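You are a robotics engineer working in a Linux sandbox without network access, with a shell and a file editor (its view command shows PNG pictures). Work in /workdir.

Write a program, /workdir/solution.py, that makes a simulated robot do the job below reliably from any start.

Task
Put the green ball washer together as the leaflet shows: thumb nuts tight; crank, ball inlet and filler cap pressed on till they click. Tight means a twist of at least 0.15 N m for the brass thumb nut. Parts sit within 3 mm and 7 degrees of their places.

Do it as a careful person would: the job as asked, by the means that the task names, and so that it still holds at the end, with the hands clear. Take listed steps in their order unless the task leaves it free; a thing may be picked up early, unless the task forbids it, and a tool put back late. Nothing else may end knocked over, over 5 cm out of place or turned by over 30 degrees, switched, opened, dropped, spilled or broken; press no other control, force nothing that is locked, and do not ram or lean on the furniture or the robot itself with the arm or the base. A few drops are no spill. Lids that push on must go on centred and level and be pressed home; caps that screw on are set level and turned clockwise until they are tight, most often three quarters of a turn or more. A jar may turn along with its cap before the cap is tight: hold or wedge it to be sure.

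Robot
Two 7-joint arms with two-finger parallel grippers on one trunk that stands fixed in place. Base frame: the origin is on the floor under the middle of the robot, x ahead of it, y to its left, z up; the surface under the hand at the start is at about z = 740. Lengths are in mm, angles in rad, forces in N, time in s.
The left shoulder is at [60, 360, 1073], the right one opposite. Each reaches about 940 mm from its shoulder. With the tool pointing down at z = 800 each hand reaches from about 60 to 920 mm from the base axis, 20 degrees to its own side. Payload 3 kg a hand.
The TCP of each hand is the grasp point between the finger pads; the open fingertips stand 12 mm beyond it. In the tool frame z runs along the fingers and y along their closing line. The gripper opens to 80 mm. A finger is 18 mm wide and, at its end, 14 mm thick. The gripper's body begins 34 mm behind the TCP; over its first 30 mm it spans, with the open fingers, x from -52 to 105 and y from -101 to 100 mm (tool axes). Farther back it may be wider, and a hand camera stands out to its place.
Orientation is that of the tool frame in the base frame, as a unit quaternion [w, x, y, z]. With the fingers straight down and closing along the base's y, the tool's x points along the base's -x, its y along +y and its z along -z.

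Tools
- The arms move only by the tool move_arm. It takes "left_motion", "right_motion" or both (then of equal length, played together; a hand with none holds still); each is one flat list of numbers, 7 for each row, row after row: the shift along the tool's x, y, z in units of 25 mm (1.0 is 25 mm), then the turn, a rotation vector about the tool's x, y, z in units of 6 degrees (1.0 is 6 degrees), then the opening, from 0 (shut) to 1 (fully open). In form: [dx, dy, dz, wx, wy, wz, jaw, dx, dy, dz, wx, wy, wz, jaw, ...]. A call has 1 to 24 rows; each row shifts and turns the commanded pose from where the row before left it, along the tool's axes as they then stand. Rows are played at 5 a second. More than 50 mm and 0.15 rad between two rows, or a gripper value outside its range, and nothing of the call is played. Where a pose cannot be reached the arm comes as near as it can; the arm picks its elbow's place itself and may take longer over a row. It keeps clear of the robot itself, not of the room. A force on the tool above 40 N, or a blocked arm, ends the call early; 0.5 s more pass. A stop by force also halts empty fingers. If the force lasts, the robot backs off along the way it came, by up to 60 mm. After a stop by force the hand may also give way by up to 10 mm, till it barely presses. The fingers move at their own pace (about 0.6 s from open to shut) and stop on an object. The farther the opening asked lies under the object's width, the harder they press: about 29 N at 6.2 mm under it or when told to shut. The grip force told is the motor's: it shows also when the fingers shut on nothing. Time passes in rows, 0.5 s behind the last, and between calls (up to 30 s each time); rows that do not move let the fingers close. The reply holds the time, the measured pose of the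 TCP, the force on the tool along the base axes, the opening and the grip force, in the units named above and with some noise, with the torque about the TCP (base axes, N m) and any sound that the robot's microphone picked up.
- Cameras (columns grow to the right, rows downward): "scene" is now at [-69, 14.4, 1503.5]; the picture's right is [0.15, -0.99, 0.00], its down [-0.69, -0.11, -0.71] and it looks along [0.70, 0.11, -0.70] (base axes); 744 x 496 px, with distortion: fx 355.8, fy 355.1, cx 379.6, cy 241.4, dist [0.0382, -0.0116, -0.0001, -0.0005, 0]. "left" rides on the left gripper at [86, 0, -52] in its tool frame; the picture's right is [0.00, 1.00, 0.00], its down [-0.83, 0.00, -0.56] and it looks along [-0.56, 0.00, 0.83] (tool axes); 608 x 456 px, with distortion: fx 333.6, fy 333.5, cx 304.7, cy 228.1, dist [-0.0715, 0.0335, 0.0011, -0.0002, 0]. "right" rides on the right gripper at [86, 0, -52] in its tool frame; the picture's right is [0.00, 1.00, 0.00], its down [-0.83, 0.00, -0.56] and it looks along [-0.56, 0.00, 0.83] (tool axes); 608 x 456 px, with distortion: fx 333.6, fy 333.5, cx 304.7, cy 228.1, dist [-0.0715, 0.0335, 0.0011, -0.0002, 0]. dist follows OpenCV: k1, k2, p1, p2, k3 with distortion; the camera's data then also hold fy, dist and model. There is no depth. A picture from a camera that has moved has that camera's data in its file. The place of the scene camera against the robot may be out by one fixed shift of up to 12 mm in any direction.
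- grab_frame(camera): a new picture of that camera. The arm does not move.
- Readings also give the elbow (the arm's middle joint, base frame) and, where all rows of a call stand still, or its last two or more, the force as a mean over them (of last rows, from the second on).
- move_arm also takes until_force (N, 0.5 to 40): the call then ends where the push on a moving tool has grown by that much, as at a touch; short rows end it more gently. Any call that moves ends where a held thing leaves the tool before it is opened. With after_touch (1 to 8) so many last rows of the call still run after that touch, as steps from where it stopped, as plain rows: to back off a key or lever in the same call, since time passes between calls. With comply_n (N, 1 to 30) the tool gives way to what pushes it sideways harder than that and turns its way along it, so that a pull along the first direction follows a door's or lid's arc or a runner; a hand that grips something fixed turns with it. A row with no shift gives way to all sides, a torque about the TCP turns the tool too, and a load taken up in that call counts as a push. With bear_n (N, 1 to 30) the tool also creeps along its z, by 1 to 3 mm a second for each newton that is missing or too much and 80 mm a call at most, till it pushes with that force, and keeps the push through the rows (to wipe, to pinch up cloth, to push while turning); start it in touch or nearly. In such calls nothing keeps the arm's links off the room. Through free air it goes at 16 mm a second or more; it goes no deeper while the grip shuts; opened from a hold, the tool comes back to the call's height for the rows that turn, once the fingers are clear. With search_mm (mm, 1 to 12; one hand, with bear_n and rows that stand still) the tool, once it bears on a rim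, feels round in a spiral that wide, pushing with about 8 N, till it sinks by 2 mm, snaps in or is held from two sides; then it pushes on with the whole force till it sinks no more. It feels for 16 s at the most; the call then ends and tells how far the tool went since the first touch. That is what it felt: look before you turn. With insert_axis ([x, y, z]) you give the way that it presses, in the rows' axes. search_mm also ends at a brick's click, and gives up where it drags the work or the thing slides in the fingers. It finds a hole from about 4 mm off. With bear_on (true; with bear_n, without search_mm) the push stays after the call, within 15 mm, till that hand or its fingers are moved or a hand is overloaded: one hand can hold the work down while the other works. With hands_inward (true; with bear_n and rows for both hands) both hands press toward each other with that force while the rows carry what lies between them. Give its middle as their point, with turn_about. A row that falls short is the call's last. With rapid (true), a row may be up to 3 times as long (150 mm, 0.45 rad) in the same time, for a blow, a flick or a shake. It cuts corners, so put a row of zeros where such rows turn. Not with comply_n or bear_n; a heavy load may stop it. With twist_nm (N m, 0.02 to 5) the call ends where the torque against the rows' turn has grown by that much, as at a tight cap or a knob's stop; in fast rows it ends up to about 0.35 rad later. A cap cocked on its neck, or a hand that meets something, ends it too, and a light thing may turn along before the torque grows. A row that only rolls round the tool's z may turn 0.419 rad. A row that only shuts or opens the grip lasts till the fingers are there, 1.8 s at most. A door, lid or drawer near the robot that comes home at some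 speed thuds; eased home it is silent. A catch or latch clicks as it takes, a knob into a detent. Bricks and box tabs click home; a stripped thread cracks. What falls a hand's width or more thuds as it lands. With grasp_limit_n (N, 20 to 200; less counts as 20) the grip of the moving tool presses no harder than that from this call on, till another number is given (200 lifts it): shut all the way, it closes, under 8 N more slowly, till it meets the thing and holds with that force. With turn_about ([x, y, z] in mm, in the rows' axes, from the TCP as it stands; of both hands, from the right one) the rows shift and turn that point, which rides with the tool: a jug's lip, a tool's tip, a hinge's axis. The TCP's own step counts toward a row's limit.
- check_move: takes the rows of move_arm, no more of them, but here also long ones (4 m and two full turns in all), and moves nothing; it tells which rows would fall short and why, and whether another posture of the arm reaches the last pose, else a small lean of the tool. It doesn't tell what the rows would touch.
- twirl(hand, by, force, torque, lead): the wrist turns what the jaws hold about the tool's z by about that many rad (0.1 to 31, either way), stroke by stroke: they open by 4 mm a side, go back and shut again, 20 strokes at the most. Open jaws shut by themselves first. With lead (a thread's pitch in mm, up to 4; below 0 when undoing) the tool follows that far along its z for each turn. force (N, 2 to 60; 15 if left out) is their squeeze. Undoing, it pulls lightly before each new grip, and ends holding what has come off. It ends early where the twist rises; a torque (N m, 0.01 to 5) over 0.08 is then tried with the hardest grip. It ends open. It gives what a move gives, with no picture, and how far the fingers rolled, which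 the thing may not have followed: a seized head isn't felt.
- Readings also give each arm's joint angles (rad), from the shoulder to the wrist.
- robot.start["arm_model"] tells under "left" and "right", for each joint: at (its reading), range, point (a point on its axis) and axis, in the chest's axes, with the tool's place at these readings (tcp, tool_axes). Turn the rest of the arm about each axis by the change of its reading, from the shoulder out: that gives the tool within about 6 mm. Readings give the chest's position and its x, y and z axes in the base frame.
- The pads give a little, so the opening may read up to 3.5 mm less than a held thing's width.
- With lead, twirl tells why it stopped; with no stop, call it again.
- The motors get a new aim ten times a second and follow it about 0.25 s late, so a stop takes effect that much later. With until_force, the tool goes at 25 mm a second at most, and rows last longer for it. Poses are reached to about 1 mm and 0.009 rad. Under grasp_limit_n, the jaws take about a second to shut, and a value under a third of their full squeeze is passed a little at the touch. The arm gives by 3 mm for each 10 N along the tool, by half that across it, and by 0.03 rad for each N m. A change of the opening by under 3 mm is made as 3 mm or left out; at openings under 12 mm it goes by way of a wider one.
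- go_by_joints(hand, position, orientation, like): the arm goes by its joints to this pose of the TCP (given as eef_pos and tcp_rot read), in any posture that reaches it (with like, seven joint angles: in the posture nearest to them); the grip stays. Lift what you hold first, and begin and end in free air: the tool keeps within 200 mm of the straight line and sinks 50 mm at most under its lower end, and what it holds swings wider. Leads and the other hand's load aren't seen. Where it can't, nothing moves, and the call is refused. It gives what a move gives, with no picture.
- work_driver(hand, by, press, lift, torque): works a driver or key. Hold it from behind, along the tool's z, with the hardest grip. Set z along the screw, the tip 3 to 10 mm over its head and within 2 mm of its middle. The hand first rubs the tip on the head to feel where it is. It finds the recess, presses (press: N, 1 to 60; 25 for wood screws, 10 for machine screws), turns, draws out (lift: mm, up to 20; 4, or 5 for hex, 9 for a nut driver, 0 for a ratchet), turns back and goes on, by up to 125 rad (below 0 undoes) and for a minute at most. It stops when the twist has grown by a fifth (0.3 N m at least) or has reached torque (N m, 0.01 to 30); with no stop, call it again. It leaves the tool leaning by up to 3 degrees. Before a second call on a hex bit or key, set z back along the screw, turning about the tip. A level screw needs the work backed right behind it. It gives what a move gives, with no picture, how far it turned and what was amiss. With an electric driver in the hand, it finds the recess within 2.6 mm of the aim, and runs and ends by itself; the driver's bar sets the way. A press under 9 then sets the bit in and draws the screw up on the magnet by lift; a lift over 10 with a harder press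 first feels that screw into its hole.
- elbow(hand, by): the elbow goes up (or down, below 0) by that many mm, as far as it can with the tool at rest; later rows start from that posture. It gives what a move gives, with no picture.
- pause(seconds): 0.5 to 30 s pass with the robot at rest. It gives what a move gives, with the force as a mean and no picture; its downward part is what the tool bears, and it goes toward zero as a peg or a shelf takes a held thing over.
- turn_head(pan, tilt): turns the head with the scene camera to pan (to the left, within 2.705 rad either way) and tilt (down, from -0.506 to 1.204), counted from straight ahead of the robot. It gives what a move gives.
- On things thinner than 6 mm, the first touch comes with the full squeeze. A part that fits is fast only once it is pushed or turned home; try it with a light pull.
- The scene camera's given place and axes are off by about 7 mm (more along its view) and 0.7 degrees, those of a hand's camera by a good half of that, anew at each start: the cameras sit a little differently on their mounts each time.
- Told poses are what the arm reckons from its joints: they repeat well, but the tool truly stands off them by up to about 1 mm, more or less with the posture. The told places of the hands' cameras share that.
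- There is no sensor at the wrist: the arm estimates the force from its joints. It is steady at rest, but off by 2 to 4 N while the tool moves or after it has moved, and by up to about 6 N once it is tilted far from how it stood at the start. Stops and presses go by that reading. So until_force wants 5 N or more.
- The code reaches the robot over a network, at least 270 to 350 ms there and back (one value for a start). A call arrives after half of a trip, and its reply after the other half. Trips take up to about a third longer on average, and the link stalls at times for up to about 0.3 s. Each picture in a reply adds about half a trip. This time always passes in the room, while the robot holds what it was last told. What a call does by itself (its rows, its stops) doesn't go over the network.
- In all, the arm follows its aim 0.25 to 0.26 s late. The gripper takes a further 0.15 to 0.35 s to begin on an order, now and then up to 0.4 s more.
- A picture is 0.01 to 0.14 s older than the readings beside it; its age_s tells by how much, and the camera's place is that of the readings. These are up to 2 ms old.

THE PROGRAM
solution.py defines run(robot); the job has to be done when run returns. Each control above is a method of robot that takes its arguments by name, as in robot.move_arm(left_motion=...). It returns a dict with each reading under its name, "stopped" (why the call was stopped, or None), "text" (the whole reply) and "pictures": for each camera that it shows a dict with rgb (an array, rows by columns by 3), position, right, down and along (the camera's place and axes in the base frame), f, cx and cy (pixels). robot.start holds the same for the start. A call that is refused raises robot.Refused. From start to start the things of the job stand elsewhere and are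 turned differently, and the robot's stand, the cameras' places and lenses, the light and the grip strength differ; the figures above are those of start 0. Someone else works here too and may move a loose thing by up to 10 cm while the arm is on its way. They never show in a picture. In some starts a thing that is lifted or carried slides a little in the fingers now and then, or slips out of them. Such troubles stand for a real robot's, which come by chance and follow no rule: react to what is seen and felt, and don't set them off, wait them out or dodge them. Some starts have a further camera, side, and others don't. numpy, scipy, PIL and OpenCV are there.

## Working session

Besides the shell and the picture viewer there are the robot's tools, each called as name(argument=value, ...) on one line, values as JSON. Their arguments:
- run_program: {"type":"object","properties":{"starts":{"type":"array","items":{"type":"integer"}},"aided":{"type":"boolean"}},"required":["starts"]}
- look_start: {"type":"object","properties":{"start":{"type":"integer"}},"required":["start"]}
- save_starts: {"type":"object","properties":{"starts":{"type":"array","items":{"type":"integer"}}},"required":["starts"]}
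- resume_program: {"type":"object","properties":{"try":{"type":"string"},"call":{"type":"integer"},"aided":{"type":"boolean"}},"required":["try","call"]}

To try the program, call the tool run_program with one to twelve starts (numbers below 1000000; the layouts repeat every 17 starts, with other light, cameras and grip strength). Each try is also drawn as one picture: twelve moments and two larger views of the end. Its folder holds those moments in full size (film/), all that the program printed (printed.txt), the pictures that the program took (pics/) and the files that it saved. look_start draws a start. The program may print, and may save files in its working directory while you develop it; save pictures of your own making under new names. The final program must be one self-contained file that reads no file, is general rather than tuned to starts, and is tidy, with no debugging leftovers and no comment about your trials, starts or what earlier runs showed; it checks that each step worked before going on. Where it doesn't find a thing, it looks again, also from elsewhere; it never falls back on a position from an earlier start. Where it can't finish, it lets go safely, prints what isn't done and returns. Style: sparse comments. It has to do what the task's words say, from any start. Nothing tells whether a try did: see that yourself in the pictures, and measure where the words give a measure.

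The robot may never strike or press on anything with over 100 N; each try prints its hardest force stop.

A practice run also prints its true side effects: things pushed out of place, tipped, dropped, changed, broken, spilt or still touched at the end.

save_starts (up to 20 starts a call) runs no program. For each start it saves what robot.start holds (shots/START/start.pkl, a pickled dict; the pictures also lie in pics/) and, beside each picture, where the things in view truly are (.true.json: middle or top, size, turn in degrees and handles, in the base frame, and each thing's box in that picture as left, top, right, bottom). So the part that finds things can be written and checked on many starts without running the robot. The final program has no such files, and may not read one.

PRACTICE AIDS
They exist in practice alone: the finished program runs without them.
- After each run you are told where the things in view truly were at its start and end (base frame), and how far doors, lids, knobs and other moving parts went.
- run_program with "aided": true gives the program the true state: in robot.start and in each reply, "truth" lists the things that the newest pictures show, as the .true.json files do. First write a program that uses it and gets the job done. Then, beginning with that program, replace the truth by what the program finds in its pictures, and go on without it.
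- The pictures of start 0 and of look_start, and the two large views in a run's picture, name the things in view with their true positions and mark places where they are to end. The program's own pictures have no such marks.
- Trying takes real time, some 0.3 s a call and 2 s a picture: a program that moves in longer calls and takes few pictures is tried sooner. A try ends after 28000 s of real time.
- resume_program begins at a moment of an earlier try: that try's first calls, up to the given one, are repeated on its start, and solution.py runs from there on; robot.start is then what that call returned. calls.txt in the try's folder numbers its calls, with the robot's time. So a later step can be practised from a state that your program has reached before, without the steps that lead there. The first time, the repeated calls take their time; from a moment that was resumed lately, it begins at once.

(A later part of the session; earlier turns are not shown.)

```bash
cd /workdir; cat src/g_*.py src/h_*.py
```

```text
# ---------------------------------------------------------------- the bench

CLEAR = 85.0    # above this height no loose part stands in the way


class Bench:
    """What is known of the table, and the looking and moving that go by it."""

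    def __init__(self, robot):
        self.robot = robot
        self.arms = [Arm(robot, 'left'), Arm(robot, 'right')]
        self.level = 740.0
        self.things, self.mistakes, self.ground = [], [], []
        self.upset, self.shunned = set(), Counter()
        self.tub = self.leaflet = None

    def standing(self):
        return [t for t in self.things if t.state != 'held'] + [t.rest for t in self.things if t.rest]

    def loose(self, kind):
        return [t for t in self.things if t.kind is kind and t.state == 'loose']

    def cloud(self, *but):
        clouds = [apply(t.pose, t.kind.solid.cloud) for t in self.standing() if t not in but]
        return np.concatenate(clouds + [np.zeros((0, 3))]).astype(np.float32)

    def leave_rest(self, thing):
        self.things.append(thing.rest)
        thing.rest = None

    def lose(self, thing):
        self.things.remove(thing)
        self.mistakes.append((thing.kind, thing.middle))
        self.upset.add(thing.kind)

    # ------------------------------------------------------------ moving

    def route(self, arm, goal):
        """Waypoints up, across and down that keep the hand clear of everything known."""
        hand, cloud, start = arm.hand, self.cloud(), arm.aim
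        q = arm.chain.solve([start, goal])[0]
        halfway = between(start, goal, 0.5)
        if abs(q[0, 6] - q[1, 6]) > 2:
            halfway = arm.chain.pose(q.mean(0))
        for height in self.level + np.arange(CLEAR, 400, 15):
            a, b = (shift(z=max(0, height - T[2, 3])) @ T for T in (start, goal))
            middle = placed(halfway, (a[:3, 3] + b[:3, 3]) / 2)
            poses = [a] + line(a, middle, 39, 20)[1::2] + line(middle, b, 39, 20)[1::2] + [b]
            if all(min(hand.clearance(T, cloud, self.level + CLEAR - 24), arm.chain.clearance(T, cloud) + 8) > 18 for T in poses):
                return a, middle, b
        raise Trouble('no free way for the arm')

    def travel(self, arm, goal, alone=True):
        for other in self.arms:
            if alone and other is not arm:
                self.park(other)
        arm.parked = False
        a, middle, b = self.route(arm, goal)
        poses = line(arm.aim, a, 90) if distance(arm.aim, a) > 1 else []
        across = [(a, b)] if angle(middle, between(a, b, 0.5)) < 1 else [(a, middle), (middle, b)]
        if arm.play(poses + [T for leg in across for T in line(*leg, 170)]) or distance(arm.pose, b) > 8:
            raise Trouble('the arm did not get there')
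        if distance(b, goal) > 1 and arm.feel(goal) > 4:
            arm.move(shift(z=30) @ arm.aim, 40)
            raise Trouble('something is in the way')

    def park(self, arm):
        if not arm.parked:
            goal = shift(430, 470 * arm.side, self.level + 280) @ DOWN
            a, middle, b = self.route(arm, goal)
            arm.play([T for leg in ((arm.aim, a), (a, middle), (middle, b)) for T in line(*leg, 150)])
            arm.parked = True

    def stand_off(self, arm, target, reach, yaw=0.0, lean=10.0):
        """Takes the camera to look at a point from about that distance and heading."""
        hand, cloud = arm.hand, self.cloud()
        ways = sorted(((turned, leaned, farther) for turned in spread(90, 15) for leaned in spread(30, 10) for farther in (0, 50)),
                      key=lambda w: abs(w[0]) + abs(w[1]) + w[2])
        poses = []
        for turned, leaned, farther in ways:
            camera = rz(yaw + turned) @ ry(lean + leaned) @ DOWN @ arm.mount
            poses.append(placed(camera, target - (reach + farther) * camera[:3, 2]) @ inv(arm.mount))
        for pose, cost in zip(poses, arm.chain.solve(poses)[1]):
            if cost < 8 and min(hand.clearance(pose, cloud, self.level + CLEAR - 24), arm.chain.clearance(pose, cloud)) > 20:
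                self.travel(arm, pose)
                return True
        return False

    # ------------------------------------------------------------ looking

    def look(self, arm):
        view = View(self.robot.grab_frame(camera=arm.name)['pictures'][arm.name], self.level)
        view.pose = shift(*arm.bias) @ view.told @ arm.camera_error
        self.list_blockers(arm, view)
        return view

    def list_blockers(self, arm, view):
        tool = inv(arm.mount)
        view.blockers = [(arm, FINGER, tool @ rz(side) @ shift(y=arm.opening / 2)) for side in (0, 180)]
        view.blockers += [(t, t.kind.solid, view.local(t.pose)) for t in self.standing()]
        if arm.held:
            view.blockers.append((arm.held, arm.held.kind.solid, tool @ arm.grip))

    def find_fixtures(self):
        """The tub and the leaflet, roughly, from the head."""
        for arm in self.arms:
            self.park(arm)
        for pan in (None, 0.0, 0.4, -0.4):
            if pan is not None:
                self.robot.turn_head(pan=pan, tilt=0.75)
            view = View(self.robot.grab_frame(camera='scene')['pictures']['scene'], self.level)
            pose = find_tub(view)
            if pose is not None:
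                self.tub = Thing(TUB, pose, 'fixed')
                self.leaflet = Thing(LEAFLET, find_leaflet(view, self.tub), 'fixed')
                self.things = [self.tub, self.leaflet]
                return
        raise Trouble('the tub was not found')

    def sight_tub(self, view):
        """The tub's pose in the camera's axes from one picture, and the share of its edges found."""
        masks = {c: (view.colours == c).astype(np.float32) for c in (GREEN, YELLOW)}
        masks[PALE], masks[TABLE] = np.full_like(masks[GREEN], 0.5), -masks[GREEN]
        tries = [slide_pose(view, [(TUB.solid, np.eye(4))], self.tub.pose @ rz(yaw), masks, ((-60, -60), (60, 60)))
                 for yaw in spread(9, 1.5)]
        T = view.local(max(tries, key=lambda t: t[0])[1])
        fits = [fit_pose(view, self.tub, T @ shift(z=rise), (8, 8, 8, 1, 1, 3), (10, 7, 5, 3, 2, 2)) for rise in (0, -6, 6)]
        return max(fits, key=lambda f: f[1])

    def calibrate(self, arm):
        """Learns where the hand's camera truly sits, and where the tub stands, from several views of the tub."""
        views, tubs, tools = [], [], []
        for reach, yaw, lean in ((320, 0, 15), (230, 70, 0), (240, -95, 5), (250, -170, 25), (230, 0, -10), (280, -45, 0), (280, 30, 20)):
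            if len(views) < 5 and self.stand_off(arm, self.tub.middle, reach, yaw * arm.side, lean):
                view = self.look(arm)
                T, share = self.sight_tub(view)
                if share > 0.45:
                    views.append(view)
                    tubs.append(T)
                    tools.append(arm.pose)
        if len(views) < 3:
            raise Trouble('the tub was not seen well')
        # The camera's told place is off the tool's by a fixed shift in the room, besides its mount.
        apart = np.concatenate([(tool - view.told)[:3, 3] for tool, view in zip(tools, views)] + [np.zeros(3)])
        terms = [np.c_[np.eye(3), tool[:3, :3]] for tool in tools] + [np.eye(3, 6) * (0.2, 0.2, 1, 0, 0, 0)]
        arm.bias = np.linalg.lstsq(np.concatenate(terms), apart, rcond=None)[0][:3]
        for view in views:
            view.told = shift(*arm.bias) @ view.told
        told = np.mean([inv(tool) @ view.told for tool, view in zip(tools, views)], 0)
        told = pose_of(told[:3, 3], told[:3, :3])
        rough, corners = self.tub.pose, np.array(list(np.ndindex(2, 2, 2))) * (180, 110, 100) - (90, 55, 0)

        def tub(x):
            return rough @ shift(*x[6:9]) @ rz(x[9])

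        def misses(x):
            apart = [apply(view.told @ twist(x) @ T, corners) - apply(tub(x), corners) for view, T in zip(views, tubs)]
            return np.r_[np.ravel(apart), x / slack]

        slack = np.array([4, 4, 4, 0.5, 0.5, 0.5, 30, 30, 2, 10])
        x = least_squares(misses, np.zeros(10), loss='soft_l1').x
        for view in views:
            view.blockers = view.blockers[:2]
        sightings = [(view, None, TUB.solid, lambda x, v=view: inv(v.told @ twist(x)) @ tub(x)) for view in views]
        x, _ = fit_edges(sightings, slack, (3, 2), x)
        sightings += [(view, arm, FINGER_MARKS, lambda x: inv(told @ twist(x))) for view in views]
        x, _ = fit_edges(sightings, slack, (4, 3, 2), x)
        arm.camera_error, arm.mount = twist(x), told @ twist(x)
        self.leaflet.pose = shift(*(tub(x) - rough)[:3, 3]) @ self.leaflet.pose
        self.tub.pose, self.level = tub(x), tub(x)[2, 3]
        for view in views:
            view.pose = view.told @ arm.camera_error
            self.list_blockers(arm, view)
        poses = self.leaflet.pose @ twists(spread(27, 1.5), spread(16, 2), 0, 0, 0, spread(5, 0.5))
        self.leaflet.pose = poses[sum(edge_scores(view, self.leaflet, LEAFLET.solid, view.local(poses)) for view in views).argmax()]

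    def move_washer(self, motion):
        for thing in self.things:
            if thing is self.tub or thing.state == 'seated':
                thing.pose = motion @ thing.pose

    def track_washer(self, view, point):
        """Brings the washer's pose up to date from a view, truest round a point on it; tells whether it was seen."""
        about = self.tub.pose @ shift(*point)
        bodies = [t for t in self.things if t is self.tub or t.kind is LID and t.state == 'seated']

        def moved(x):
            return about @ shift(*x[:2]) @ rz(x[2]) @ inv(about)

        x, shares = fit_edges([(view, t, t.kind.solid, lambda x, t=t: view.local(moved(x) @ t.pose)) for t in bodies],
                              (2, 2, 0.5), (8, 5, 3, 2, 2))
        print('     washer', x, np.round(shares, 2))  #dbg
        if max(shares) > 0.35:
            self.move_washer(moved(x))
            [note(view, t, view.local(t.pose)) for t in bodies]  #dbg
        return max(shares) > 0.35

    def refind_washer(self, arm):
        if self.stand_off(arm, self.tub.middle, 340, lean=15):
            view = self.look(arm)
            pose = find_tub(view)
            if pose is not None:
                self.move_washer(pose @ inv(self.tub.pose))
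                self.list_blockers(arm, view)
                self.move_washer(settle(view, self.tub, TUB.solid, pose, reach=8)[0] @ inv(pose))

    def on_lid(self, point, margin):
        lids = [t for t in self.things if t.kind is LID and t.state != 'held']
        return any((np.abs(apply(inv(t.pose), point)[:2]) < np.add((88, 71), margin)).all() for t in lids)

    def on_table(self, point, margin):
        """Whether a part could lie on the table at a point: in reach, beside the tub and the lid, and before the leaflet."""
        x, y, _ = apply(inv(self.leaflet.pose), point)
        beside = (np.abs(apply(inv(self.tub.pose), point)[:2]) > np.subtract((95, 70), margin)).any()
        return within_reach(point, margin) and beside and not self.on_lid(point, -margin) and not (x > margin and abs(y) < 210)

    def observe(self, arm):
        """Checks the loose things that the hand's camera shows, and looks for the missing ones."""
        view = self.look(arm)
        eye, confirmed, unsure = view.pose[:3, 3], [], []
        for thing in [t for t in self.things if t.state == 'loose']:
            solid, reach = thing.kind.solid, np.linalg.norm(thing.middle - eye)
            if reach < 330 and in_sight(view, thing, solid, thing.pose) > 0.7:
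                pose, share = settle(view, thing, solid, thing.pose, thing.kind.spins(thing.pose))
                there = share > 0.4 and share + likeness(view, thing, solid, view.local(pose)) > 1.05
                if there and reach < 1.2 * thing.range:
                    thing.pose = pose
                if there and reach > 0.75 * thing.range:
                    thing.range = min(reach, thing.range)
                    confirmed.append(thing)
                else:
                    self.things.remove(thing)
                    unsure.append((thing, there))
        self.list_blockers(arm, view)
        awaited = [stand.rest for kind in self.missing() for stand in kind.stands]
        sight = Sight(view, [t for t in self.standing() if t.kind not in awaited])
        for kind in PARTS:
            confirmed += self.pick_out(sight, kind)
            for thing, there in unsure:
                if thing.kind is kind and not any(np.linalg.norm(t.middle - thing.middle) < 15 for t in confirmed):
                    if there and kind in self.missing():
                        self.things.append(thing)
                        confirmed.append(thing)
                        sight.account(thing)
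                    else:
                        self.mistakes.append((kind, thing.middle))
        for thing in confirmed:
            if thing.kind is SIGN:
                face_flag(view, thing)
        return confirmed

    def pick_out(self, sight, kind):
        """Adds the missing parts of a kind that a sight shows well; one that was upset may lie anyhow."""
        view, found = sight.view, []
        stands, floors = kind.stands[:1], [(self.level, self.on_table)]
        if kind in self.upset:
            stands = kind.stands
            floors += [(t.pose[2, 3] + 5, self.on_lid) for t in self.standing() if t.kind is LID]
        while kind in self.missing():
            matches = [match for stand in stands for floor in floors for match in spot(sight, kind, stand, *floor)]
            thing, colour, share = max(matches, key=lambda m: m.colour + m.share, default=(None, 0, 0))
            spotted(view, matches)  #dbg
            if colour + share < 1.15:
                break
            thing.range = np.linalg.norm(thing.middle - view.pose[:3, 3])
            doubtful = any(k is kind and np.linalg.norm(p - thing.middle) < 8 for k, p in self.mistakes)
            if colour > 0.5 and thing.range < (220 if doubtful else 420) and in_sight(view, None, kind.solid, thing.pose) > 0.7:
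                self.things.append(thing)
                if self.on_table(thing.middle, 0) or kind is LID:
                    self.ground += [thing.middle[:2] + 12 * np.array(way) for way in ((1, 0), (-1, 0), (0, 1), (0, -1))]
                found.append(thing)
            for t in filter(None, (thing.rest, thing)):
                sight.account(t)
                view.blockers.append((t, t.kind.solid, view.local(t.pose)))
        return found

    def missing(self):
        return [kind for kind in PARTS if sum(t.kind is kind for t in self.things) < kind.count]

    def lookouts(self, arm):
        """Where to look for parts on an arm's side: point, distance and heading, the likeliest first."""
        x, y, z = self.tub.pose[:3, 3]
        for ahead, aside, reach, yaw in ((-70, 250, 290, 0), (70, 240, 290, 0), (70, 130, 240, -45), (-110, 130, 240, -30),
                                         (0, 400, 280, 0), (110, 330, 240, 30), (-120, 330, 240, 30), (-150, 0, 240, 0)):
            yield np.array([x + ahead, y + aside * arm.side, z]), reach, yaw * arm.side

    def survey(self, arm, first, last):
        for lookout in list(self.lookouts(arm))[first:last]:
            if self.missing() and self.stand_off(arm, *lookout):
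                self.observe(arm)

    def seek(self, kind):
        """Looks for a part that is not where it was: first close by, then everywhere."""
        near = next((point for lost, point in self.mistakes[::-1] if lost is kind), self.tub.middle)
        arms = sorted(self.arms, key=lambda arm: arm.side * (self.tub.pose[1, 3] - near[1]))
        close = [(arms[0], (np.r_[near[:2], self.level], reach, yaw * arms[0].side))
                 for reach, yaw in ((270, 0), (230, -70), (230, 70))]
        for count, (arm, lookout) in enumerate(close + [(arm, lookout) for arm in arms for lookout in self.lookouts(arm)]):
            if kind not in self.missing():
                break
            if count:
                self.upset.add(kind)
            arm.jaw = 80
            if self.stand_off(arm, *lookout):
                self.observe(arm)
# ---------------------------------------------------------------- planning

REGRIP = 14.0    # what setting a part down on the way costs, in the units of Chain.solve

# A way to have a hand on a part: its cost, the part's pose at rest, the tool's pose, and whether that is in the seat.
Way = namedtuple('Way', 'cost pose tool seated')
Plan = namedtuple('Plan', 'cost thing arm grip start stop')


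def room_for(bench, tool, opening, cloud, drop=0.0):
    """How much higher than a pose the hand must stop to have room, and the gap that is left."""
    hand = bare_hand(round(opening))
    for rise in np.arange(0, drop + 1, 2.0):
        gap = hand.clearance(shift(z=rise) @ tool, cloud, bench.level - 2, 12)
        if gap > 2.2 and (gap > 3.5 or rise > drop - 2):
            return rise, min(gap, *(hand.clearance(shift(z=rise + up) @ tool, cloud, bench.level, 12) for up in (15, 40)))
    return 0.0, 0.0


def leaning(solid, pose, tool):
    """The tool's pose with the part on one edge, so that the tool stands a little straighter and the part still settles right."""
    middle = shift(*apply(pose, solid.middle))
    lean = middle @ turn(rad(9) * unit(np.cross(Z, tool[:3, 2]))) @ inv(middle)
    return shift(z=apply(pose, solid.corners)[:, 2].min() - apply(lean @ pose, solid.corners)[:, 2].min()) @ lean @ tool


def ways_to(bench, kind, pose, cloud, grips, seat=None, putting=False):
    """For each arm and grip, the cheapest way to have the hand on a part at a pose."""
    cloud = cloud[np.linalg.norm(cloud[:, :2] - pose[:2, 3], axis=1) < 350]
    options = []
    for part in [pose @ T for T in (seat.turns if seat else kind.alike)]:
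        for grip in grips:
            tool = part @ grip.pose
            if tool[2, 2] < -0.5 and abs(tool[2, 1]) < 0.2 and (not grip.skewed or part[2, :3] @ grip.up > 0.99):
                options.append((grip, Way(grip.cost / 2, part, tool, seat is not None)))
                if putting and tool[2, 2] > -0.76 and not grip.skewed:
                    options.append((grip, Way(grip.cost / 2 + 3, part, leaning(kind.solid, part, tool), False)))
    ways, rooms = {}, {}
    arms = bench.arms[1:] if seat and kind is CRANK else bench.arms
    for arm in arms if options else ():
        costs = arm.chain.solve([shift(z=up) @ way.tool for up in (0, 90) for _, way in options])[1].reshape(2, -1).max(0)
        for k in np.argsort(costs):
            grip, way = options[k]
            known = ways[arm, grip].cost if (arm, grip) in ways else np.inf
            if way.cost + costs[k] < known:
                if k not in rooms:
                    rooms[k] = room_for(bench, way.tool, grip.width + (6 if seat else 12), cloud, seat.drop if seat else 0)
                rise, gap = rooms[k]
                cost = way.cost + costs[k] + 0.4 * rise + 0.5 * max(0, 8 - gap) + bench.shunned[arm, grip]
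                if gap > 2 and cost < known and min(arm.chain.clearance(shift(z=up) @ way.tool, cloud) for up in (rise, 90)) > 12:
                    ways[arm, grip] = way._replace(cost=cost)
    return ways


def free_spots(bench, thing, toward, count=5):
    """Bare places among the parts, where there is surely table."""
    ground = np.array(bench.ground)
    grid = np.stack(np.meshgrid(*(np.arange(a, b, 20) for a, b in zip(ground.min(0), ground.max(0)))), -1).reshape(-1, 2)
    grid = grid[Delaunay(ground).find_simplex(grid) >= 0]
    cloud = bench.cloud(thing)
    low, high = (cKDTree(points[:, :2]).query(grid)[0] for points in (cloud, cloud[cloud[:, 2] > bench.level + 45]))
    merit = np.minimum(low, 70) + np.minimum(high, 110) - 0.25 * np.linalg.norm(grid - toward[:2], axis=1) - 0.2 * grid[:, 0]
    spots = []
    for k in np.argsort(-merit):
        if low[k] > min(thing.kind.solid.radius, 35) + 18 and bench.on_table(np.r_[grid[k], bench.level], -30):
            if len(spots) < count and all(np.linalg.norm(grid[k] - other) > 70 for other in spots):
                spots.append(grid[k])
    return spots


def stopovers(bench, thing, toward, stands):
    """Poses in which a part could be set down on the way."""
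    kind, others = thing.kind, cKDTree(bench.cloud(thing))
    poses = [shift(x, y, bench.level) @ rz(yaw) @ shift(*-apply(stand.pose, kind.solid.middle)[:2]) @ stand.pose
             for x, y in free_spots(bench, thing, toward)
             for stand in stands if stand.rest is None for yaw in kind.headings(stand.pose, 45)]
    return [pose for pose in poses if others.query(apply(pose, kind.solid.cloud[::4]))[0].min() > 18]


def cheapest(thing, here, onward):
    plans = [Plan(way.cost + onward[key].cost, thing, *key, way, onward[key]) for key, way in here.items() if key in onward]
    return min(plans, key=lambda plan: plan.cost, default=Plan(np.inf, *[None] * 5))


def by_stopovers(bench, thing, there, toward, thorough):
    """The first carry of the cheapest way to a seat on which a part is set down and taken anew."""
    kind, cloud, onward = thing.kind, bench.cloud(thing), dict(there)
    here = ways_to(bench, kind, thing.pose, cloud, [*kind.grips, *kind.spare, *kind.skewed])
    grips = [grip for _, grip in [*there, *sorted(here, key=lambda key: here[key].cost)[:40]]]
    grips = list(dict.fromkeys(grips + [grip for grip in [*kind.grips, *kind.spare] if thorough]))
    poses = stopovers(bench, thing, toward, kind.stands if thorough else kind.stands[:1]) if here else []
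    stops = [ways_to(bench, kind, pose, cloud, grips, putting=True) for pose in poses]
    for ways in stops * 3:
        flat = {key: way for key, way in ways.items() if np.allclose(way.tool, way.pose @ key[1].pose)}
        rest = REGRIP + cheapest(thing, flat, onward).cost
        for key, way in ways.items():
            if way.cost + rest < (onward[key].cost if key in onward else np.inf):
                onward[key] = way._replace(cost=way.cost + rest)
    return cheapest(thing, here, onward)


def plan_for(bench, seat):
    """The next carry on the best way from the table to a seat."""
    kind, goal = seat.kind, bench.tub.pose @ seat.pose
    things = [thing for thing in bench.loose(kind) if thing is seat.thing] or bench.loose(kind)
    if not things:
        raise Trouble(f'no {kind.name} was found')
    there = ways_to(bench, kind, goal, bench.cloud(*[t for t in things if t is seat.thing]), kind.grips, seat)
    plans = [cheapest(thing, ways_to(bench, kind, thing.pose, bench.cloud(thing), kind.grips), there) for thing in things]
    for thorough, enough in ((False, 2 * REGRIP), (True, 1000)):
        if min(plan.cost for plan in plans) > enough:
            plans += [by_stopovers(bench, thing, there, goal[:3, 3], thorough) for thing in things]
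    plan = min(plans, key=lambda plan: plan.cost)
    if plan.thing is None:
        raise Trouble(f'there is no way to bring the {kind.name} to its seat')
    return plan


def swing_of(bench, arm, tool, nut):
    """How far, either way from now, the hand can go round a nut, given the tool's pose for each angle."""
    turns = spread(240, 10)
    poses = [tool(turned) for turned in turns]
    q, cost = arm.chain.solve(poses)
    cloud, ends = bench.cloud(nut), []
    for step in (1, -1):
        k = len(turns) // 2
        while (0 <= k + step < len(turns) and np.isfinite(cost[k + step]) and np.abs(q[k + step] - q[k]).max() < 0.4
               and bare_hand(30).clearance(poses[k + step], cloud, bench.level) > 1.5 and arm.chain.clearance(poses[k + step], cloud) > 12):
            k += step
        ends.append(turns[k])
    extra = max(0, ends[0] - ends[1] - 240) / 2
    return max(0, ends[0] - extra), min(0, ends[1] + extra)
```

```bash
cd /workdir; cat src/i_*.py; cat dev/harness.py
```

```text
# ---------------------------------------------------------------- handling parts

class Job:
    def __init__(self, robot):
        self.bench = Bench(robot)
        self.seats = leaflet_order()

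    def prepare(self):
        bench = self.bench
        bench.find_fixtures()
        for arm in bench.arms[::-1]:
            bench.calibrate(arm)
            bench.survey(arm, 0, 2)
        for arm in bench.arms:
            bench.survey(arm, 2, None)

    def home(self, seat, out=0.0):
        return self.bench.tub.pose @ shift(*out * seat.way) @ seat.pose

    # ------------------------------------------------------------ taking and leaving

    def fetch(self, plan):
        """Looks closely at a plan's part and picks it up. Tells whether it was still there."""
        bench, arm, grip, kind = self.bench, plan.arm, plan.grip, plan.thing.kind
        hover = shift(z=max(45, bench.level + CLEAR + 16 - plan.start.tool[2, 3])) @ plan.start.tool
        arm.jaw = min(80, grip.width + 12)
        bench.travel(arm, hover)
        expected, seen = plan.thing.middle, bench.observe(arm)
        if plan.thing in bench.things and plan.thing not in seen:
            raise Trouble(f'the {kind.name} is hidden from the hand')
        thing = next((t for t in seen if t.kind is kind and np.linalg.norm(t.middle - expected) < 10), None)
        pose = thing and kind.nearest(thing.pose, plan.start.pose)
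        if thing is None or angle(pose, plan.start.pose) > 12:
            return False
        tool = pose @ grip.pose
        if room_for(bench, tool, arm.jaw, bench.cloud(thing))[1] < 1.5:
            raise Trouble(f'there is no room to take the {kind.name}')
        arm.move(placed(tool, (*tool[:2, 3], arm.aim[2, 3])), 30)
        low = apply(tool, arm.hand.corners)[:, 2].min() < bench.level + 1.6
        if arm.feel(shift(z=3 * low) @ tool, 10) > 3:
            arm.move(hover, 40)
            raise Trouble(f'the hand met something at the {kind.name}')
        if low:
            arm.feel(shift(z=-2) @ tool, 6, 5)
        arm.set_jaw(0)
        if not (8 if grip.skewed else grip.width - 5) < arm.opening < grip.width + 3:
            arm.set_jaw(grip.width + 12)
            arm.move(hover, 40)
            raise Trouble(f'the fingers missed the {kind.name}')
        held = inv(arm.pose) @ pose
        arm.held, arm.grip, thing.state = thing, between(held, placed(inv(grip.pose), held[:3, 3]), 0.5), 'held'
        arm.grip[1, 3] = inv(grip.pose)[1, 3]
        arm.width = arm.opening + 2 if grip.skewed else grip.width
        arm.origin, arm.first_look = Way(0, pose, arm.aim, False), None
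        if plan.stop.seated:
            self.check_grip(arm, bench.look(arm))
        arm.rise(hover[2, 3] + 25 - arm.aim[2, 3])
        if plan.stop.seated:
            self.check_grip(arm, bench.look(arm))
        return True

    def check_grip(self, arm, view):
        """Measures how the held part sits in the fingers. Its height in them is known, unless it has slid."""
        thing, solid, tool = arm.held, arm.held.kind.solid, inv(arm.mount)
        up, was = inv(view.pose)[:3, 2], tool @ arm.grip
        about = pose_of(apply(was, solid.middle), np.c_[np.cross(tool[:3, 1], up), tool[:3, 1], up])

        def fit(move, slack):
            T, share = fit_pose(view, thing, about @ move @ inv(about) @ was, slack, (7, 5, 3, 2, 2), about @ move)
            return share + likeness(view, thing, solid, T), T

        score, T = fit(UPRIGHT, (1.5, 0.3, 0.03, 0.3, 0.5, 0.3))
        arm.first_look = arm.first_look or score
        moved = np.linalg.norm(apply(T, solid.middle) - about[:3, 3])
        if score < arm.first_look - 0.15 or score != arm.first_look and moved > 0.8:
            slid = [fit(shift(z=-slide) @ ry(swing), (0.3, 0.3, 2, 0.3, 3, 0.3)) for slide in range(0, 19, 3) for swing in (0, -8, 8)]
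            score, T = max([(score, T), *slid], key=lambda f: f[0])
            print('   SLID', P6(inv(about) @ T @ inv(was) @ about), round(score, 2), 'first', round(arm.first_look, 2))  #dbg
            note(view, thing, T, 'slid')  #dbg
            if score < 0.7 * arm.first_look or angle(T, was) > 10:
                raise Trouble(f'the {thing.kind.name} has shifted in the fingers')
        arm.grip = arm.mount @ T
        view.blockers[-1] = (thing, solid, T)

    def let_go(self, arm, pose, state):
        thing, arm.held = arm.held, None
        if thing.rest and pose is not arm.origin.pose:
            self.bench.leave_rest(thing)
        thing.pose, thing.state, thing.range = pose, state, np.inf

    def set_down(self, arm, way):
        bench, kind = self.bench, arm.held.kind
        bench.travel(arm, shift(z=CLEAR + 10) @ way.tool)
        if way is not arm.origin:
            bench.observe(arm)
            if arm.hand.clearance(shift(z=3) @ way.tool, bench.cloud(), -np.inf) < 1:
                raise Trouble(f'there is no room to set the {kind.name} down')
        arm.feel(shift(z=3) @ way.tool, 10)
        arm.feel(shift(z=-4) @ arm.aim, 6, 5)
        self.let_go(arm, way.pose, 'loose')
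        arm.set_jaw(arm.width + 12)
        arm.rise(CLEAR)
        if kind.stands[0].pose[2, :3] @ way.pose[2, :3] < 0.9 or kind.stands[0].rest:
            bench.upset.add(kind)

    def tidy(self, seat=None):
        """Clears up after a step that went wrong: notes where a part slipped out, or puts it back."""
        bench = self.bench
        for arm in bench.arms:
            if arm.held and not arm.lost_grip():
                self.set_down(arm, arm.origin)
            elif arm.held:
                thing = arm.held
                self.let_go(arm, arm.pose @ arm.grip, 'seated')
                arm.rise(30)
                if seat and seat.way[2] and np.linalg.norm((thing.middle - apply(self.home(seat), thing.kind.solid.middle))[:2]) < 6:
                    thing.pose, seat.thing, seat.arm = self.home(seat), thing, arm
                else:
                    bench.lose(thing)

    # ------------------------------------------------------------ fitting

    def enter(self, arm, seat):
        """Brings the held part into its seat as far as it goes lightly; returns how far it is from home."""
        bench = self.bench
        way = bench.tub.pose[:3, :3] @ seat.way

        def tool(out, aside=0 * Z):
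            return shift(*bench.tub.pose[:3, :3] @ aside) @ self.home(seat, out) @ inv(arm.grip)

        def left():
            return (arm.pose - tool(0))[:3, 3] @ way

        def lookout():
            return shift(z=70 * (1 - seat.way[2])) @ tool(seat.entry + 10)

        bench.travel(arm, lookout())
        for attempt, aside in enumerate(seat.asides):
            for _ in range(3):
                view = bench.look(arm)
                self.check_grip(arm, view)
                if not bench.track_washer(view, seat.pose[:3, 3]):
                    bench.refind_washer(arm)
                    bench.travel(arm, lookout())
                elif distance(lookout(), arm.pose) > 2.5 or angle(lookout(), arm.pose) > 1.5:
                    arm.move(lookout(), 25)
                else:
                    break
            arm.line_up(tool(seat.entry + 3, aside), way)
            rise = max(room_for(bench, tool(0), arm.width + 6, bench.cloud(), seat.drop)[0], min(1, seat.drop))
            goal = shift(*way * (rise - seat.entry - 3)) @ arm.aim
            near = shift(*9 * way) @ goal
            arm.play(line(arm.aim, near, 25) + line(near, goal, 10), touching=True, until_force=8)
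            print('   rise', rise, 'left', round(left(), 1))  #dbg
            # The roller rests on the light bearings, which must not be leant on.
            if left() > max(rise + 2.5, seat.short) and seat.kind is not ROLLER:
                arm.search(-way, 3 + attempt)
                print('   SEARCHED', (arm.pose - tool(0))[:3, 3])  #dbg
                arm.feel(shift(*way * (rise - left())) @ arm.aim, 8, 10)
            if left() < max(rise + 2.5, seat.short):
                return left()
            arm.move(shift(*way * (seat.entry + 10 - left())) @ arm.aim, 25)
        raise Trouble(f'the {seat.name} does not go in')

    def insert(self, arm, seat):
        bench, arm.clicked = self.bench, False
        left = self.enter(arm, seat)
        if seat.kind is CRANK and not arm.clicked:
            self.squeeze_on(arm)
        elif seat.press and not arm.clicked:
            arm.feel(shift(z=-22) @ arm.aim, 25, 10)
            print('   pressed', (arm.pose @ arm.grip - self.home(seat))[:3, 3], arm.clicked)  #dbg
        seat.thing, seat.arm, seat.fast = arm.held, arm, seat.press and arm.clicked
        self.let_go(arm, self.home(seat), 'seated')
        if seat.kind is NUT and arm.pose[2, 2] < -0.998:
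            seat.fast = self.screw(arm, seat, left)
        arm.set_jaw(arm.width + 6)
        arm.rise(seat.entry + 25 - left)

    def squeeze_on(self, arm):
        """Presses the held crank on while the left hand backs the far end of the axle, so that the tub stays."""
        bench, helper = self.bench, self.bench.arms[0]
        way = bench.tub.pose[:3, 1]
        back = bench.tub.pose @ shift(0, 61, 67.4) @ rz(90) @ ry(35) @ DOWN @ shift(-9, 0, -12)
        helper.jaw = 0
        bench.travel(helper, shift(*9 * way) @ back, alone=False)
        helper.feel(shift(*-3 * way) @ back, 5, 8)
        for force in (16, 25, 33):
            if not arm.clicked:
                arm.feel(shift(*24 * way) @ arm.aim, force, 6)
                print('   pressed', force, (inv(bench.tub.pose) @ arm.pose @ arm.grip)[:3, 3], arm.clicked)  #dbg
        helper.move(shift(*9 * way) @ helper.aim, 25)
        helper.rise(70)
        if not arm.clicked:
            arm.feel(shift(*-28 * way) @ arm.aim, 30)
            raise Trouble('the crank does not click')

    def stands_out(self, seat):
        """How far out of its seat a part is seen to stand."""
        bench, arm, thing, solid = self.bench, seat.arm, seat.thing, seat.kind.solid
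        for yaw in (None, 0, 60, -60):
            thing.pose = self.home(seat)
            if yaw is None or bench.stand_off(arm, thing.middle, 190, yaw):
                view = bench.look(arm)
                if not bench.track_washer(view, seat.pose[:3, 3]) and yaw == 0:
                    bench.refind_washer(arm)
                    continue
                fits = []
                for out in np.arange(0, max(seat.drop, seat.short) + 5, 4):
                    T = view.local(self.home(seat, out))
                    about = placed(view.local(bench.tub.pose), apply(T, solid.middle))
                    T, share = fit_pose(view, thing, T, (*0.5 + 2.5 * np.abs(seat.way), 1, 1, 1), (5, 3, 2), about)
                    fits.append((share + likeness(view, thing, solid, T) - 0.004 * out, view.pose @ T))
                score, pose = max(fits, key=lambda f: f[0])
                note(view, thing, view.local(pose), 'seat')  #dbg
                print('   seated', round(score, 2), P6(inv(self.home(seat) @ shift(*solid.middle)) @ pose @ shift(*solid.middle)), seat.fast)  #dbg
                if score > 1.25 or seat.fast:
                    return (apply(pose, solid.middle) - thing.middle) @ bench.tub.pose[:3, :3] @ seat.way
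        bench.lose(thing)
        seat.thing = None
        raise Trouble(f'the {seat.name} is not in its seat')

    def secure(self, seat):
        """Sees that a part is home, pressing or turning it if need be. One that stays out counts as loose again."""
        fastened = seat.press or seat.kind is NUT
        for force in (28, 36, 0) if seat.press else (10, 15, 0):
            out = self.stands_out(seat)
            if seat.fast or out < 2.2 and not (fastened and force):
                seat.done = True
                return
            if force and seat.kind is NUT:
                self.screw_on(seat, max(out, 0))
            elif force:
                self.push(seat, force, max(out, 0))
        seat.thing.pose, seat.thing.state = self.home(seat, out), 'loose'
        raise Trouble(f'the {seat.name} does not sit right')

    def push(self, seat, force, out):
        """Presses a part home with the fingertips."""
        arm, thing = seat.arm, seat.thing
        corners = apply(thing.pose, seat.kind.solid.corners)
        top = corners[corners[:, 2] > corners[:, 2].max() - 0.5].mean(0)
        tool = placed(thing.pose @ inv(arm.grip), top) @ shift(z=-12)
        arm.jaw, arm.clicked = 41 if seat.kind is INLET else 0, False
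        self.bench.travel(arm, shift(z=out + 12) @ tool)
        arm.feel(shift(z=-15 if seat.press else 0) @ tool, force, 10)
        print('   PUSHED', (arm.pose - tool)[:3, 3], arm.clicked)  #dbg
        seat.fast = seat.press and arm.clicked
        arm.rise(out + 32)
        arm.set_jaw(60)

    def screw_on(self, seat, high):
        """Takes hold of a nut that is on its stud, with the hand that suits best, and tightens it."""
        bench = self.bench
        ways = ways_to(bench, NUT, self.home(seat), bench.cloud(seat.thing), NUT.grips, seat)
        (arm, _), way = min(ways.items(), key=lambda item: item[1].cost)
        seat.arm, arm.jaw, arm.grip = arm, 32, inv(way.tool) @ self.home(seat)
        bench.travel(arm, shift(z=high + 18) @ way.tool)
        bench.track_washer(bench.look(arm), seat.pose[:3, 3])
        arm.feel(self.home(seat, high) @ inv(arm.grip), 8)
        seat.fast = self.screw(arm, seat, high)
        arm.set_jaw(28)
        arm.rise(35)

    def screw(self, arm, seat, high):
        """Turns a nut down its stud, stroke by stroke; tells whether it got tight."""
        nut = arm.pose @ arm.grip
        axis, start = shift(*nut[:3, 3]), placed(arm.pose, (*arm.pose[:2, 3], (self.home(seat) @ inv(arm.grip))[2, 3]))

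        def tool(turned, down):
            return shift(z=max(high - down, 1)) @ axis @ rz(turned) @ inv(axis) @ start

        def stroke(stop, step, lead):
            turns = np.linspace(now, stop, 1 + int(np.ceil(abs(stop - now) / step)))
            return [tool(turned, down + lead * (now - turned) / 360) for turned in turns]

        first, last = swing_of(self.bench, arm, lambda turned: tool(turned, high), seat.thing)
        print('   swing', first, last)  #dbg
        now, down, pries = 0, 0.0, 0
        while down < high + 3 and first - last >= 50 and pries < 2:
            if now - last < min(90, first - last):
                arm.jaw = 30
                if arm.play([arm.aim] + stroke(first, 21, 0)[1:], touching=True, rapid=True):
                    break
                now = first
            arm.jaw, stop = 0, last
            if down < high:
                stop = max(last, now - 360 * (high + 0.1 - down))
                if arm.play([arm.aim] + stroke(stop, 21, 1)[1:], touching=True, rapid=True) or arm.opening < 15:
                    break
            else:
                pries += self.count_pries(arm, stroke(stop, 11, 1), 2 - pries)
            now, down = stop, down + (now - stop) / 360
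        return pries == 2

    @staticmethod
    def count_pries(arm, poses, most):
        """Turns on in small steps. Once a nut holds out against the full grip, each of its corners pries the fingers apart."""
        least, pries = np.inf, 0
        for pose in poses:
            if pries < most:
                arm.play([pose], touching=True, rapid=True)
                print('      M', arm.moment[2], arm.opening)  #dbg
                pries, least = (pries + 1, arm.opening) if arm.opening > least + 0.5 else (pries, min(least, arm.opening))
        return pries

    # ------------------------------------------------------------ the whole job

    def carry(self, seat):
        """Takes a part to its seat, or one stage nearer to it."""
        bench = self.bench
        if seat.kind in bench.missing() and seat.searches < 2:
            bench.seek(seat.kind)
            seat.searches += seat.kind in bench.missing()
        plan = plan_for(bench, seat)
        try:
            if plan.stop.seated:
                seat.pose = inv(bench.tub.pose) @ plan.stop.pose
            if self.fetch(plan):
                self.insert(plan.arm, seat) if plan.stop.seated else self.set_down(plan.arm, plan.stop)
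        except Trouble:
            if not (plan.arm.held and plan.arm.lost_grip()):
                bench.shunned[plan.arm, plan.grip] += 4
            raise

    def install(self, seat):
        self.tidy(seat)
        if not (seat.thing and seat.thing.state == 'seated'):
            self.carry(seat)
        if seat.thing and seat.thing.state == 'seated':
            self.secure(seat)
        return seat.done

    def withdraw(self):
        self.tidy()
        for arm in self.bench.arms:
            self.bench.park(arm)


def keep_trying(step, tries):
    """Runs a step till it neither meets trouble nor returns False; tells whether it got through."""
    for _ in range(tries):
        try:
            if step() is not False:
                return True
        except (Trouble, ValueError, cv2.error) as trouble:
            print(f'Trouble: {trouble}.')
            if not isinstance(trouble, Trouble): print('!!', traceback.format_exc()[-900:])  #dbg
    return False


def run(robot):
    job = Job(robot)
    if keep_trying(job.prepare, 3):
        for seat in job.seats:
            job.bench.shunned.clear()
            if not keep_trying(lambda: job.install(seat), 12):
                break
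    keep_trying(job.withdraw, 3)
    undone = [seat.name for seat in job.seats if not seat.done]
    unsure = [seat.name for seat in job.seats if seat.done and (seat.press or seat.kind is NUT) and not seat.fast]
    if undone:
        print('Not fitted: ' + ', '.join(undone) + '.')
    if unsure:
        print('In place, but not felt tight or heard to click: ' + ', '.join(unsure) + '.')
    if not undone and not unsure:
        print('Done: the ball washer is put together.')
# ======== DEV HARNESS ========
import pickle, time, io, base64, sys, traceback, os
np.set_printoptions(suppress=True, precision=2, linewidth=200)
KINDS = {k.name: k for k in list(globals().values()) if isinstance(k, Kind)}
PICS = []
_print = print
_log = open('log.txt', 'w')
def print(*a, file=None, **k):
    _print(*a, file=_log, flush=True, **k)
    if a and str(a[0]).startswith(('END', '!!', 'Not', 'Done')): _print(*a, **k)
VERBOSE = globals().get('VERBOSE', 1)
def P6(T): return f"[{T[0,3]:.1f} {T[1,3]:.1f} {T[2,3]:.1f} | " + ' '.join(f'{a:.1f}' for a in np.degrees(rotvec(T))) + ']'
class Spy:
    def __init__(s, robot, n=0):
        s.r = robot; s.start = robot.start; s.Refused = robot.Refused; s.n = n; s.t = 0; s.truth = robot.start.get('truth'); s.hard = 0
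    def __getattr__(s, name):
        f = getattr(s.r, name)
        def call(**k):
            o = f(**k); s.n += 1
            s.t = o.get('t', s.t)
            if o.get('truth'): s.truth = o['truth']
            if name == 'grab_frame':
                o['pictures'][k['camera']]['no'] = s.n; PICS.append(s.n)
                if VERBOSE: print(f"  #{s.n} pic {k['camera']}")
            elif 'left_eef_pos' in o:
                h = k.get('hand') or ('left' if 'left_motion' in k else 'right')
                extra = {a: (round(b, 3) if isinstance(b, float) else b) for a, b in k.items() if 'motion' not in a and a not in ('hand', 'like', 'position', 'orientation')}
                lines = [l for l in o['text'].split('\n') if not l.startswith(('t:', 'left_', 'right_', 'chest', 'head', 'stops so')) and 'joints allow' not in l and l.strip()]
                if VERBOSE or o['stopped'] or lines:
                    print(f"  #{s.n} {s.t:.0f}s {name[:4]} {h[0]} n{len(k.get(h + '_motion', [])) // 7} {o[h + '_eef_pos']} F{o[h + '_wrist_force']} {'M' + str(o[h + '_moment']) if 'twist_nm' in k or name != 'move_arm' else ''} o{o[h + '_opening']} g{o[h + '_finger_force']} q3 {o[h + '_joint angles'][2]:.1f}", extra or '', ' '.join(lines).replace('the force on the tool changed by as much as was asked; the commanded pose now lies on the row', 'TOUCH').replace("'s line, as far along as the tool got", '')[:400])
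            return o
        return call
class Pk(pickle.Pickler):
    def persistent_id(s, o):
        if isinstance(o, Kind): return 'K' + o.name
        if isinstance(o, Spy): return 'robot'
        if isinstance(o, type) and o.__name__ in globals() and globals()[o.__name__] is o and o.__name__ not in ('Rotation',): return 'C' + o.__name__
def checkpoint(obj, spy, tag):
    obj.bench.shunned.clear(); b = io.BytesIO(); Pk(b).dump((spy.n, obj)); open(f'state_{spy.n:04d}_{tag}.pkl', 'wb').write(b.getvalue())
def restore(data, spy):
    class U(pickle.Unpickler):
        def persistent_load(s, i): return spy if i == 'robot' else KINDS[i[1:]] if i[0] == 'K' else globals()[i[1:]]
    n, obj = U(io.BytesIO(data)).load(); spy.n = n
    return obj
_vinit = View.__init__
def _v(self, picture, level=740.0):
    _vinit(self, picture, level); self.no = picture.get('no', 0)
View.__init__ = _v
FITS = []; QUIET = [0]
def note(view, thing, T, tag=''):
    FITS.append((view.no, thing.kind.name, T, tag, [(getattr(getattr(o, 'kind', None), 'name', 'finger'), B) for o, s, B in view.blockers if o is not thing]))
_fit_pose = fit_pose
def fit_pose(view, thing, T, *a, **k):
    R, share = _fit_pose(view, thing, T, *a, **k)
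    QUIET[0] = sys._getframe(1).f_code.co_name == 'stands_out' or sys._getframe(1).f_code.co_name == 'fit' and a[0][2] > 1
    if not QUIET[0]: note(view, thing, R, f'{share:.2f}')
    m = shift(*thing.kind.solid.middle)
    if VERBOSE and not QUIET[0]: print(f"     fit {thing.kind.name} {P6(inv(T @ m) @ R @ m)} share {share:.2f} like {likeness(view, thing, thing.kind.solid, R):.2f}")
    return R, share
def spotted(view, matches):
    ms = sorted(matches, key=lambda m: -m.colour - m.share)
    if ms and ms[0].colour + ms[0].share > 1.0:
        t, c, e = ms[0]; up = lambda t: np.round(t.pose[2, :3]).astype(int)
        other = next((m for m in ms if np.linalg.norm(m.thing.middle - t.middle) < 25 and ((up(m.thing) != up(t)).any() or angle(t.kind.nearest(m.thing.pose, t.pose), t.pose) > 20)), None)
        print(f"     spot {t.kind.name} {t.middle.round(1)} up {up(t)} yaw {heading(t.pose):.0f} {c:.2f}+{e:.2f} vis {in_sight(view, None, t.kind.solid, t.pose):.2f} range {np.linalg.norm(t.middle - view.pose[:3, 3]):.0f}", f'next {up(other.thing)} {other.colour:.2f}+{other.share:.2f}' if other else '')
        note(view, t, view.local(t.pose), f'spot {c:.2f}+{e:.2f}')
_observe = Bench.observe
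def _o(self, arm, *a, **k):
    before = {t: t.middle for t in self.things}; t0 = time.process_time()
    r = _observe(self, arm, *a, **k)
    print(f"     observe {time.process_time() - t0:.1f}s", ' '.join(f"{t.kind.name.split()[-1][:4]}{np.linalg.norm(t.middle - before[t]):.1f}" if t in before else '+' + t.kind.name for t in r), ' '.join(f'LOST {t.kind.name} {p}' for t, p in before.items() if not any(u.kind is t.kind and np.linalg.norm(u.middle - p) < 6 for u in self.things)))
    return r
Bench.observe = _o
_cal = Bench.calibrate
_fit_edges = fit_edges
def fit_edges(sightings, slack, *a, **k):
    x, sh = _fit_edges(sightings, slack, *a, **k)
    if len(slack) >= 10: print('     joint', x[:10], np.round(sh, 2))
    return x, sh
def _c(self, arm):
    _cal(self, arm); print('CAL', arm.name, P6(arm.camera_error), arm.bias, 'tub', P6(self.tub.pose), 'leaflet', P6(self.leaflet.pose))
Bench.calibrate = _c
_plan_for = plan_for
def plan_for(bench, seat):
    t0 = time.process_time(); p = _plan_for(bench, seat)
    print(f'PLAN {seat.name} {time.process_time() - t0:.1f}s', f"cost {p.cost:.1f} {p.arm.name} w{p.grip.width}{' skewed' * p.grip.skewed} {'' if p.stop.seated else 'STOPOVER'} tool {P6(p.start.tool @ DOWN)} -> {P6(p.stop.tool @ DOWN)}")
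    return p
def run(robot):
    spy = Spy(robot); t0 = time.time(); c0 = time.process_time()
    try:
        if 'STATE' in globals():
            now = robot.start if 'left_eef_pos' in robot.start else None
            gap = lambda d: sum(np.linalg.norm(a.pose[:3, 3] - now[a.name + '_eef_pos']) for a in restore(base64.b64decode(d), spy).bench.arms)
            obj = restore(base64.b64decode(min(STATE, key=gap) if now else STATE[0]), spy)
            for arm in obj.bench.arms:
                was = arm.pose
                if 'left_eef_pos' in robot.start: arm.read(robot.start)
                else: arm.read(robot.pause(seconds=0.5)); spy.n += 1
                assert distance(was, arm.pose) < 3, f'replay drifted {arm.name} {distance(was, arm.pose):.0f}'
            obj.seats = [a if a.done else b for a, b in zip(obj.seats, leaflet_order())]
            resumed(obj, spy)
        else:
            main(spy)
    except Exception:
        print('!!', traceback.format_exc()[-900:])
    L = open('log.txt').readlines()
    _print('TROUBLES', [l.strip()[9:-1] for l in L if l.startswith('Trouble')], {k: n for k in ('STOPOVER', 'SEARCHED', 'PUSHED', 'SLID', 'LOST') for n in [sum(k in l for l in L)] if n})
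    pickle.dump((PICS, FITS), open('fits.pkl', 'wb'))
    print(f'END calls {spy.n} robot time {spy.t:.0f} real {time.time() - t0:.0f} cpu {time.process_time() - c0:.0f}')
SEATS = globals().get('SEATS', (0, 99))
def work(j, spy):
    for i, s in enumerate(j.seats[:SEATS[1]]):
        if not s.done:
            print('=====', s.name); j.bench.shunned.clear()
            if not keep_trying(lambda: j.install(s), 12): break
            checkpoint(j, spy, f's{i}')
    keep_trying(j.withdraw, 3)
    print('Not fitted', [s.name for s in j.seats if not s.done], 'unsure', [s.name for s in j.seats if s.done and (s.press or s.kind is NUT) and not s.fast])
def main(spy):
    j = Job(spy)
    if keep_trying(j.prepare, 3): checkpoint(j, spy, 'survey'); work(j, spy)
def resumed(j, spy): work(j, spy)
```

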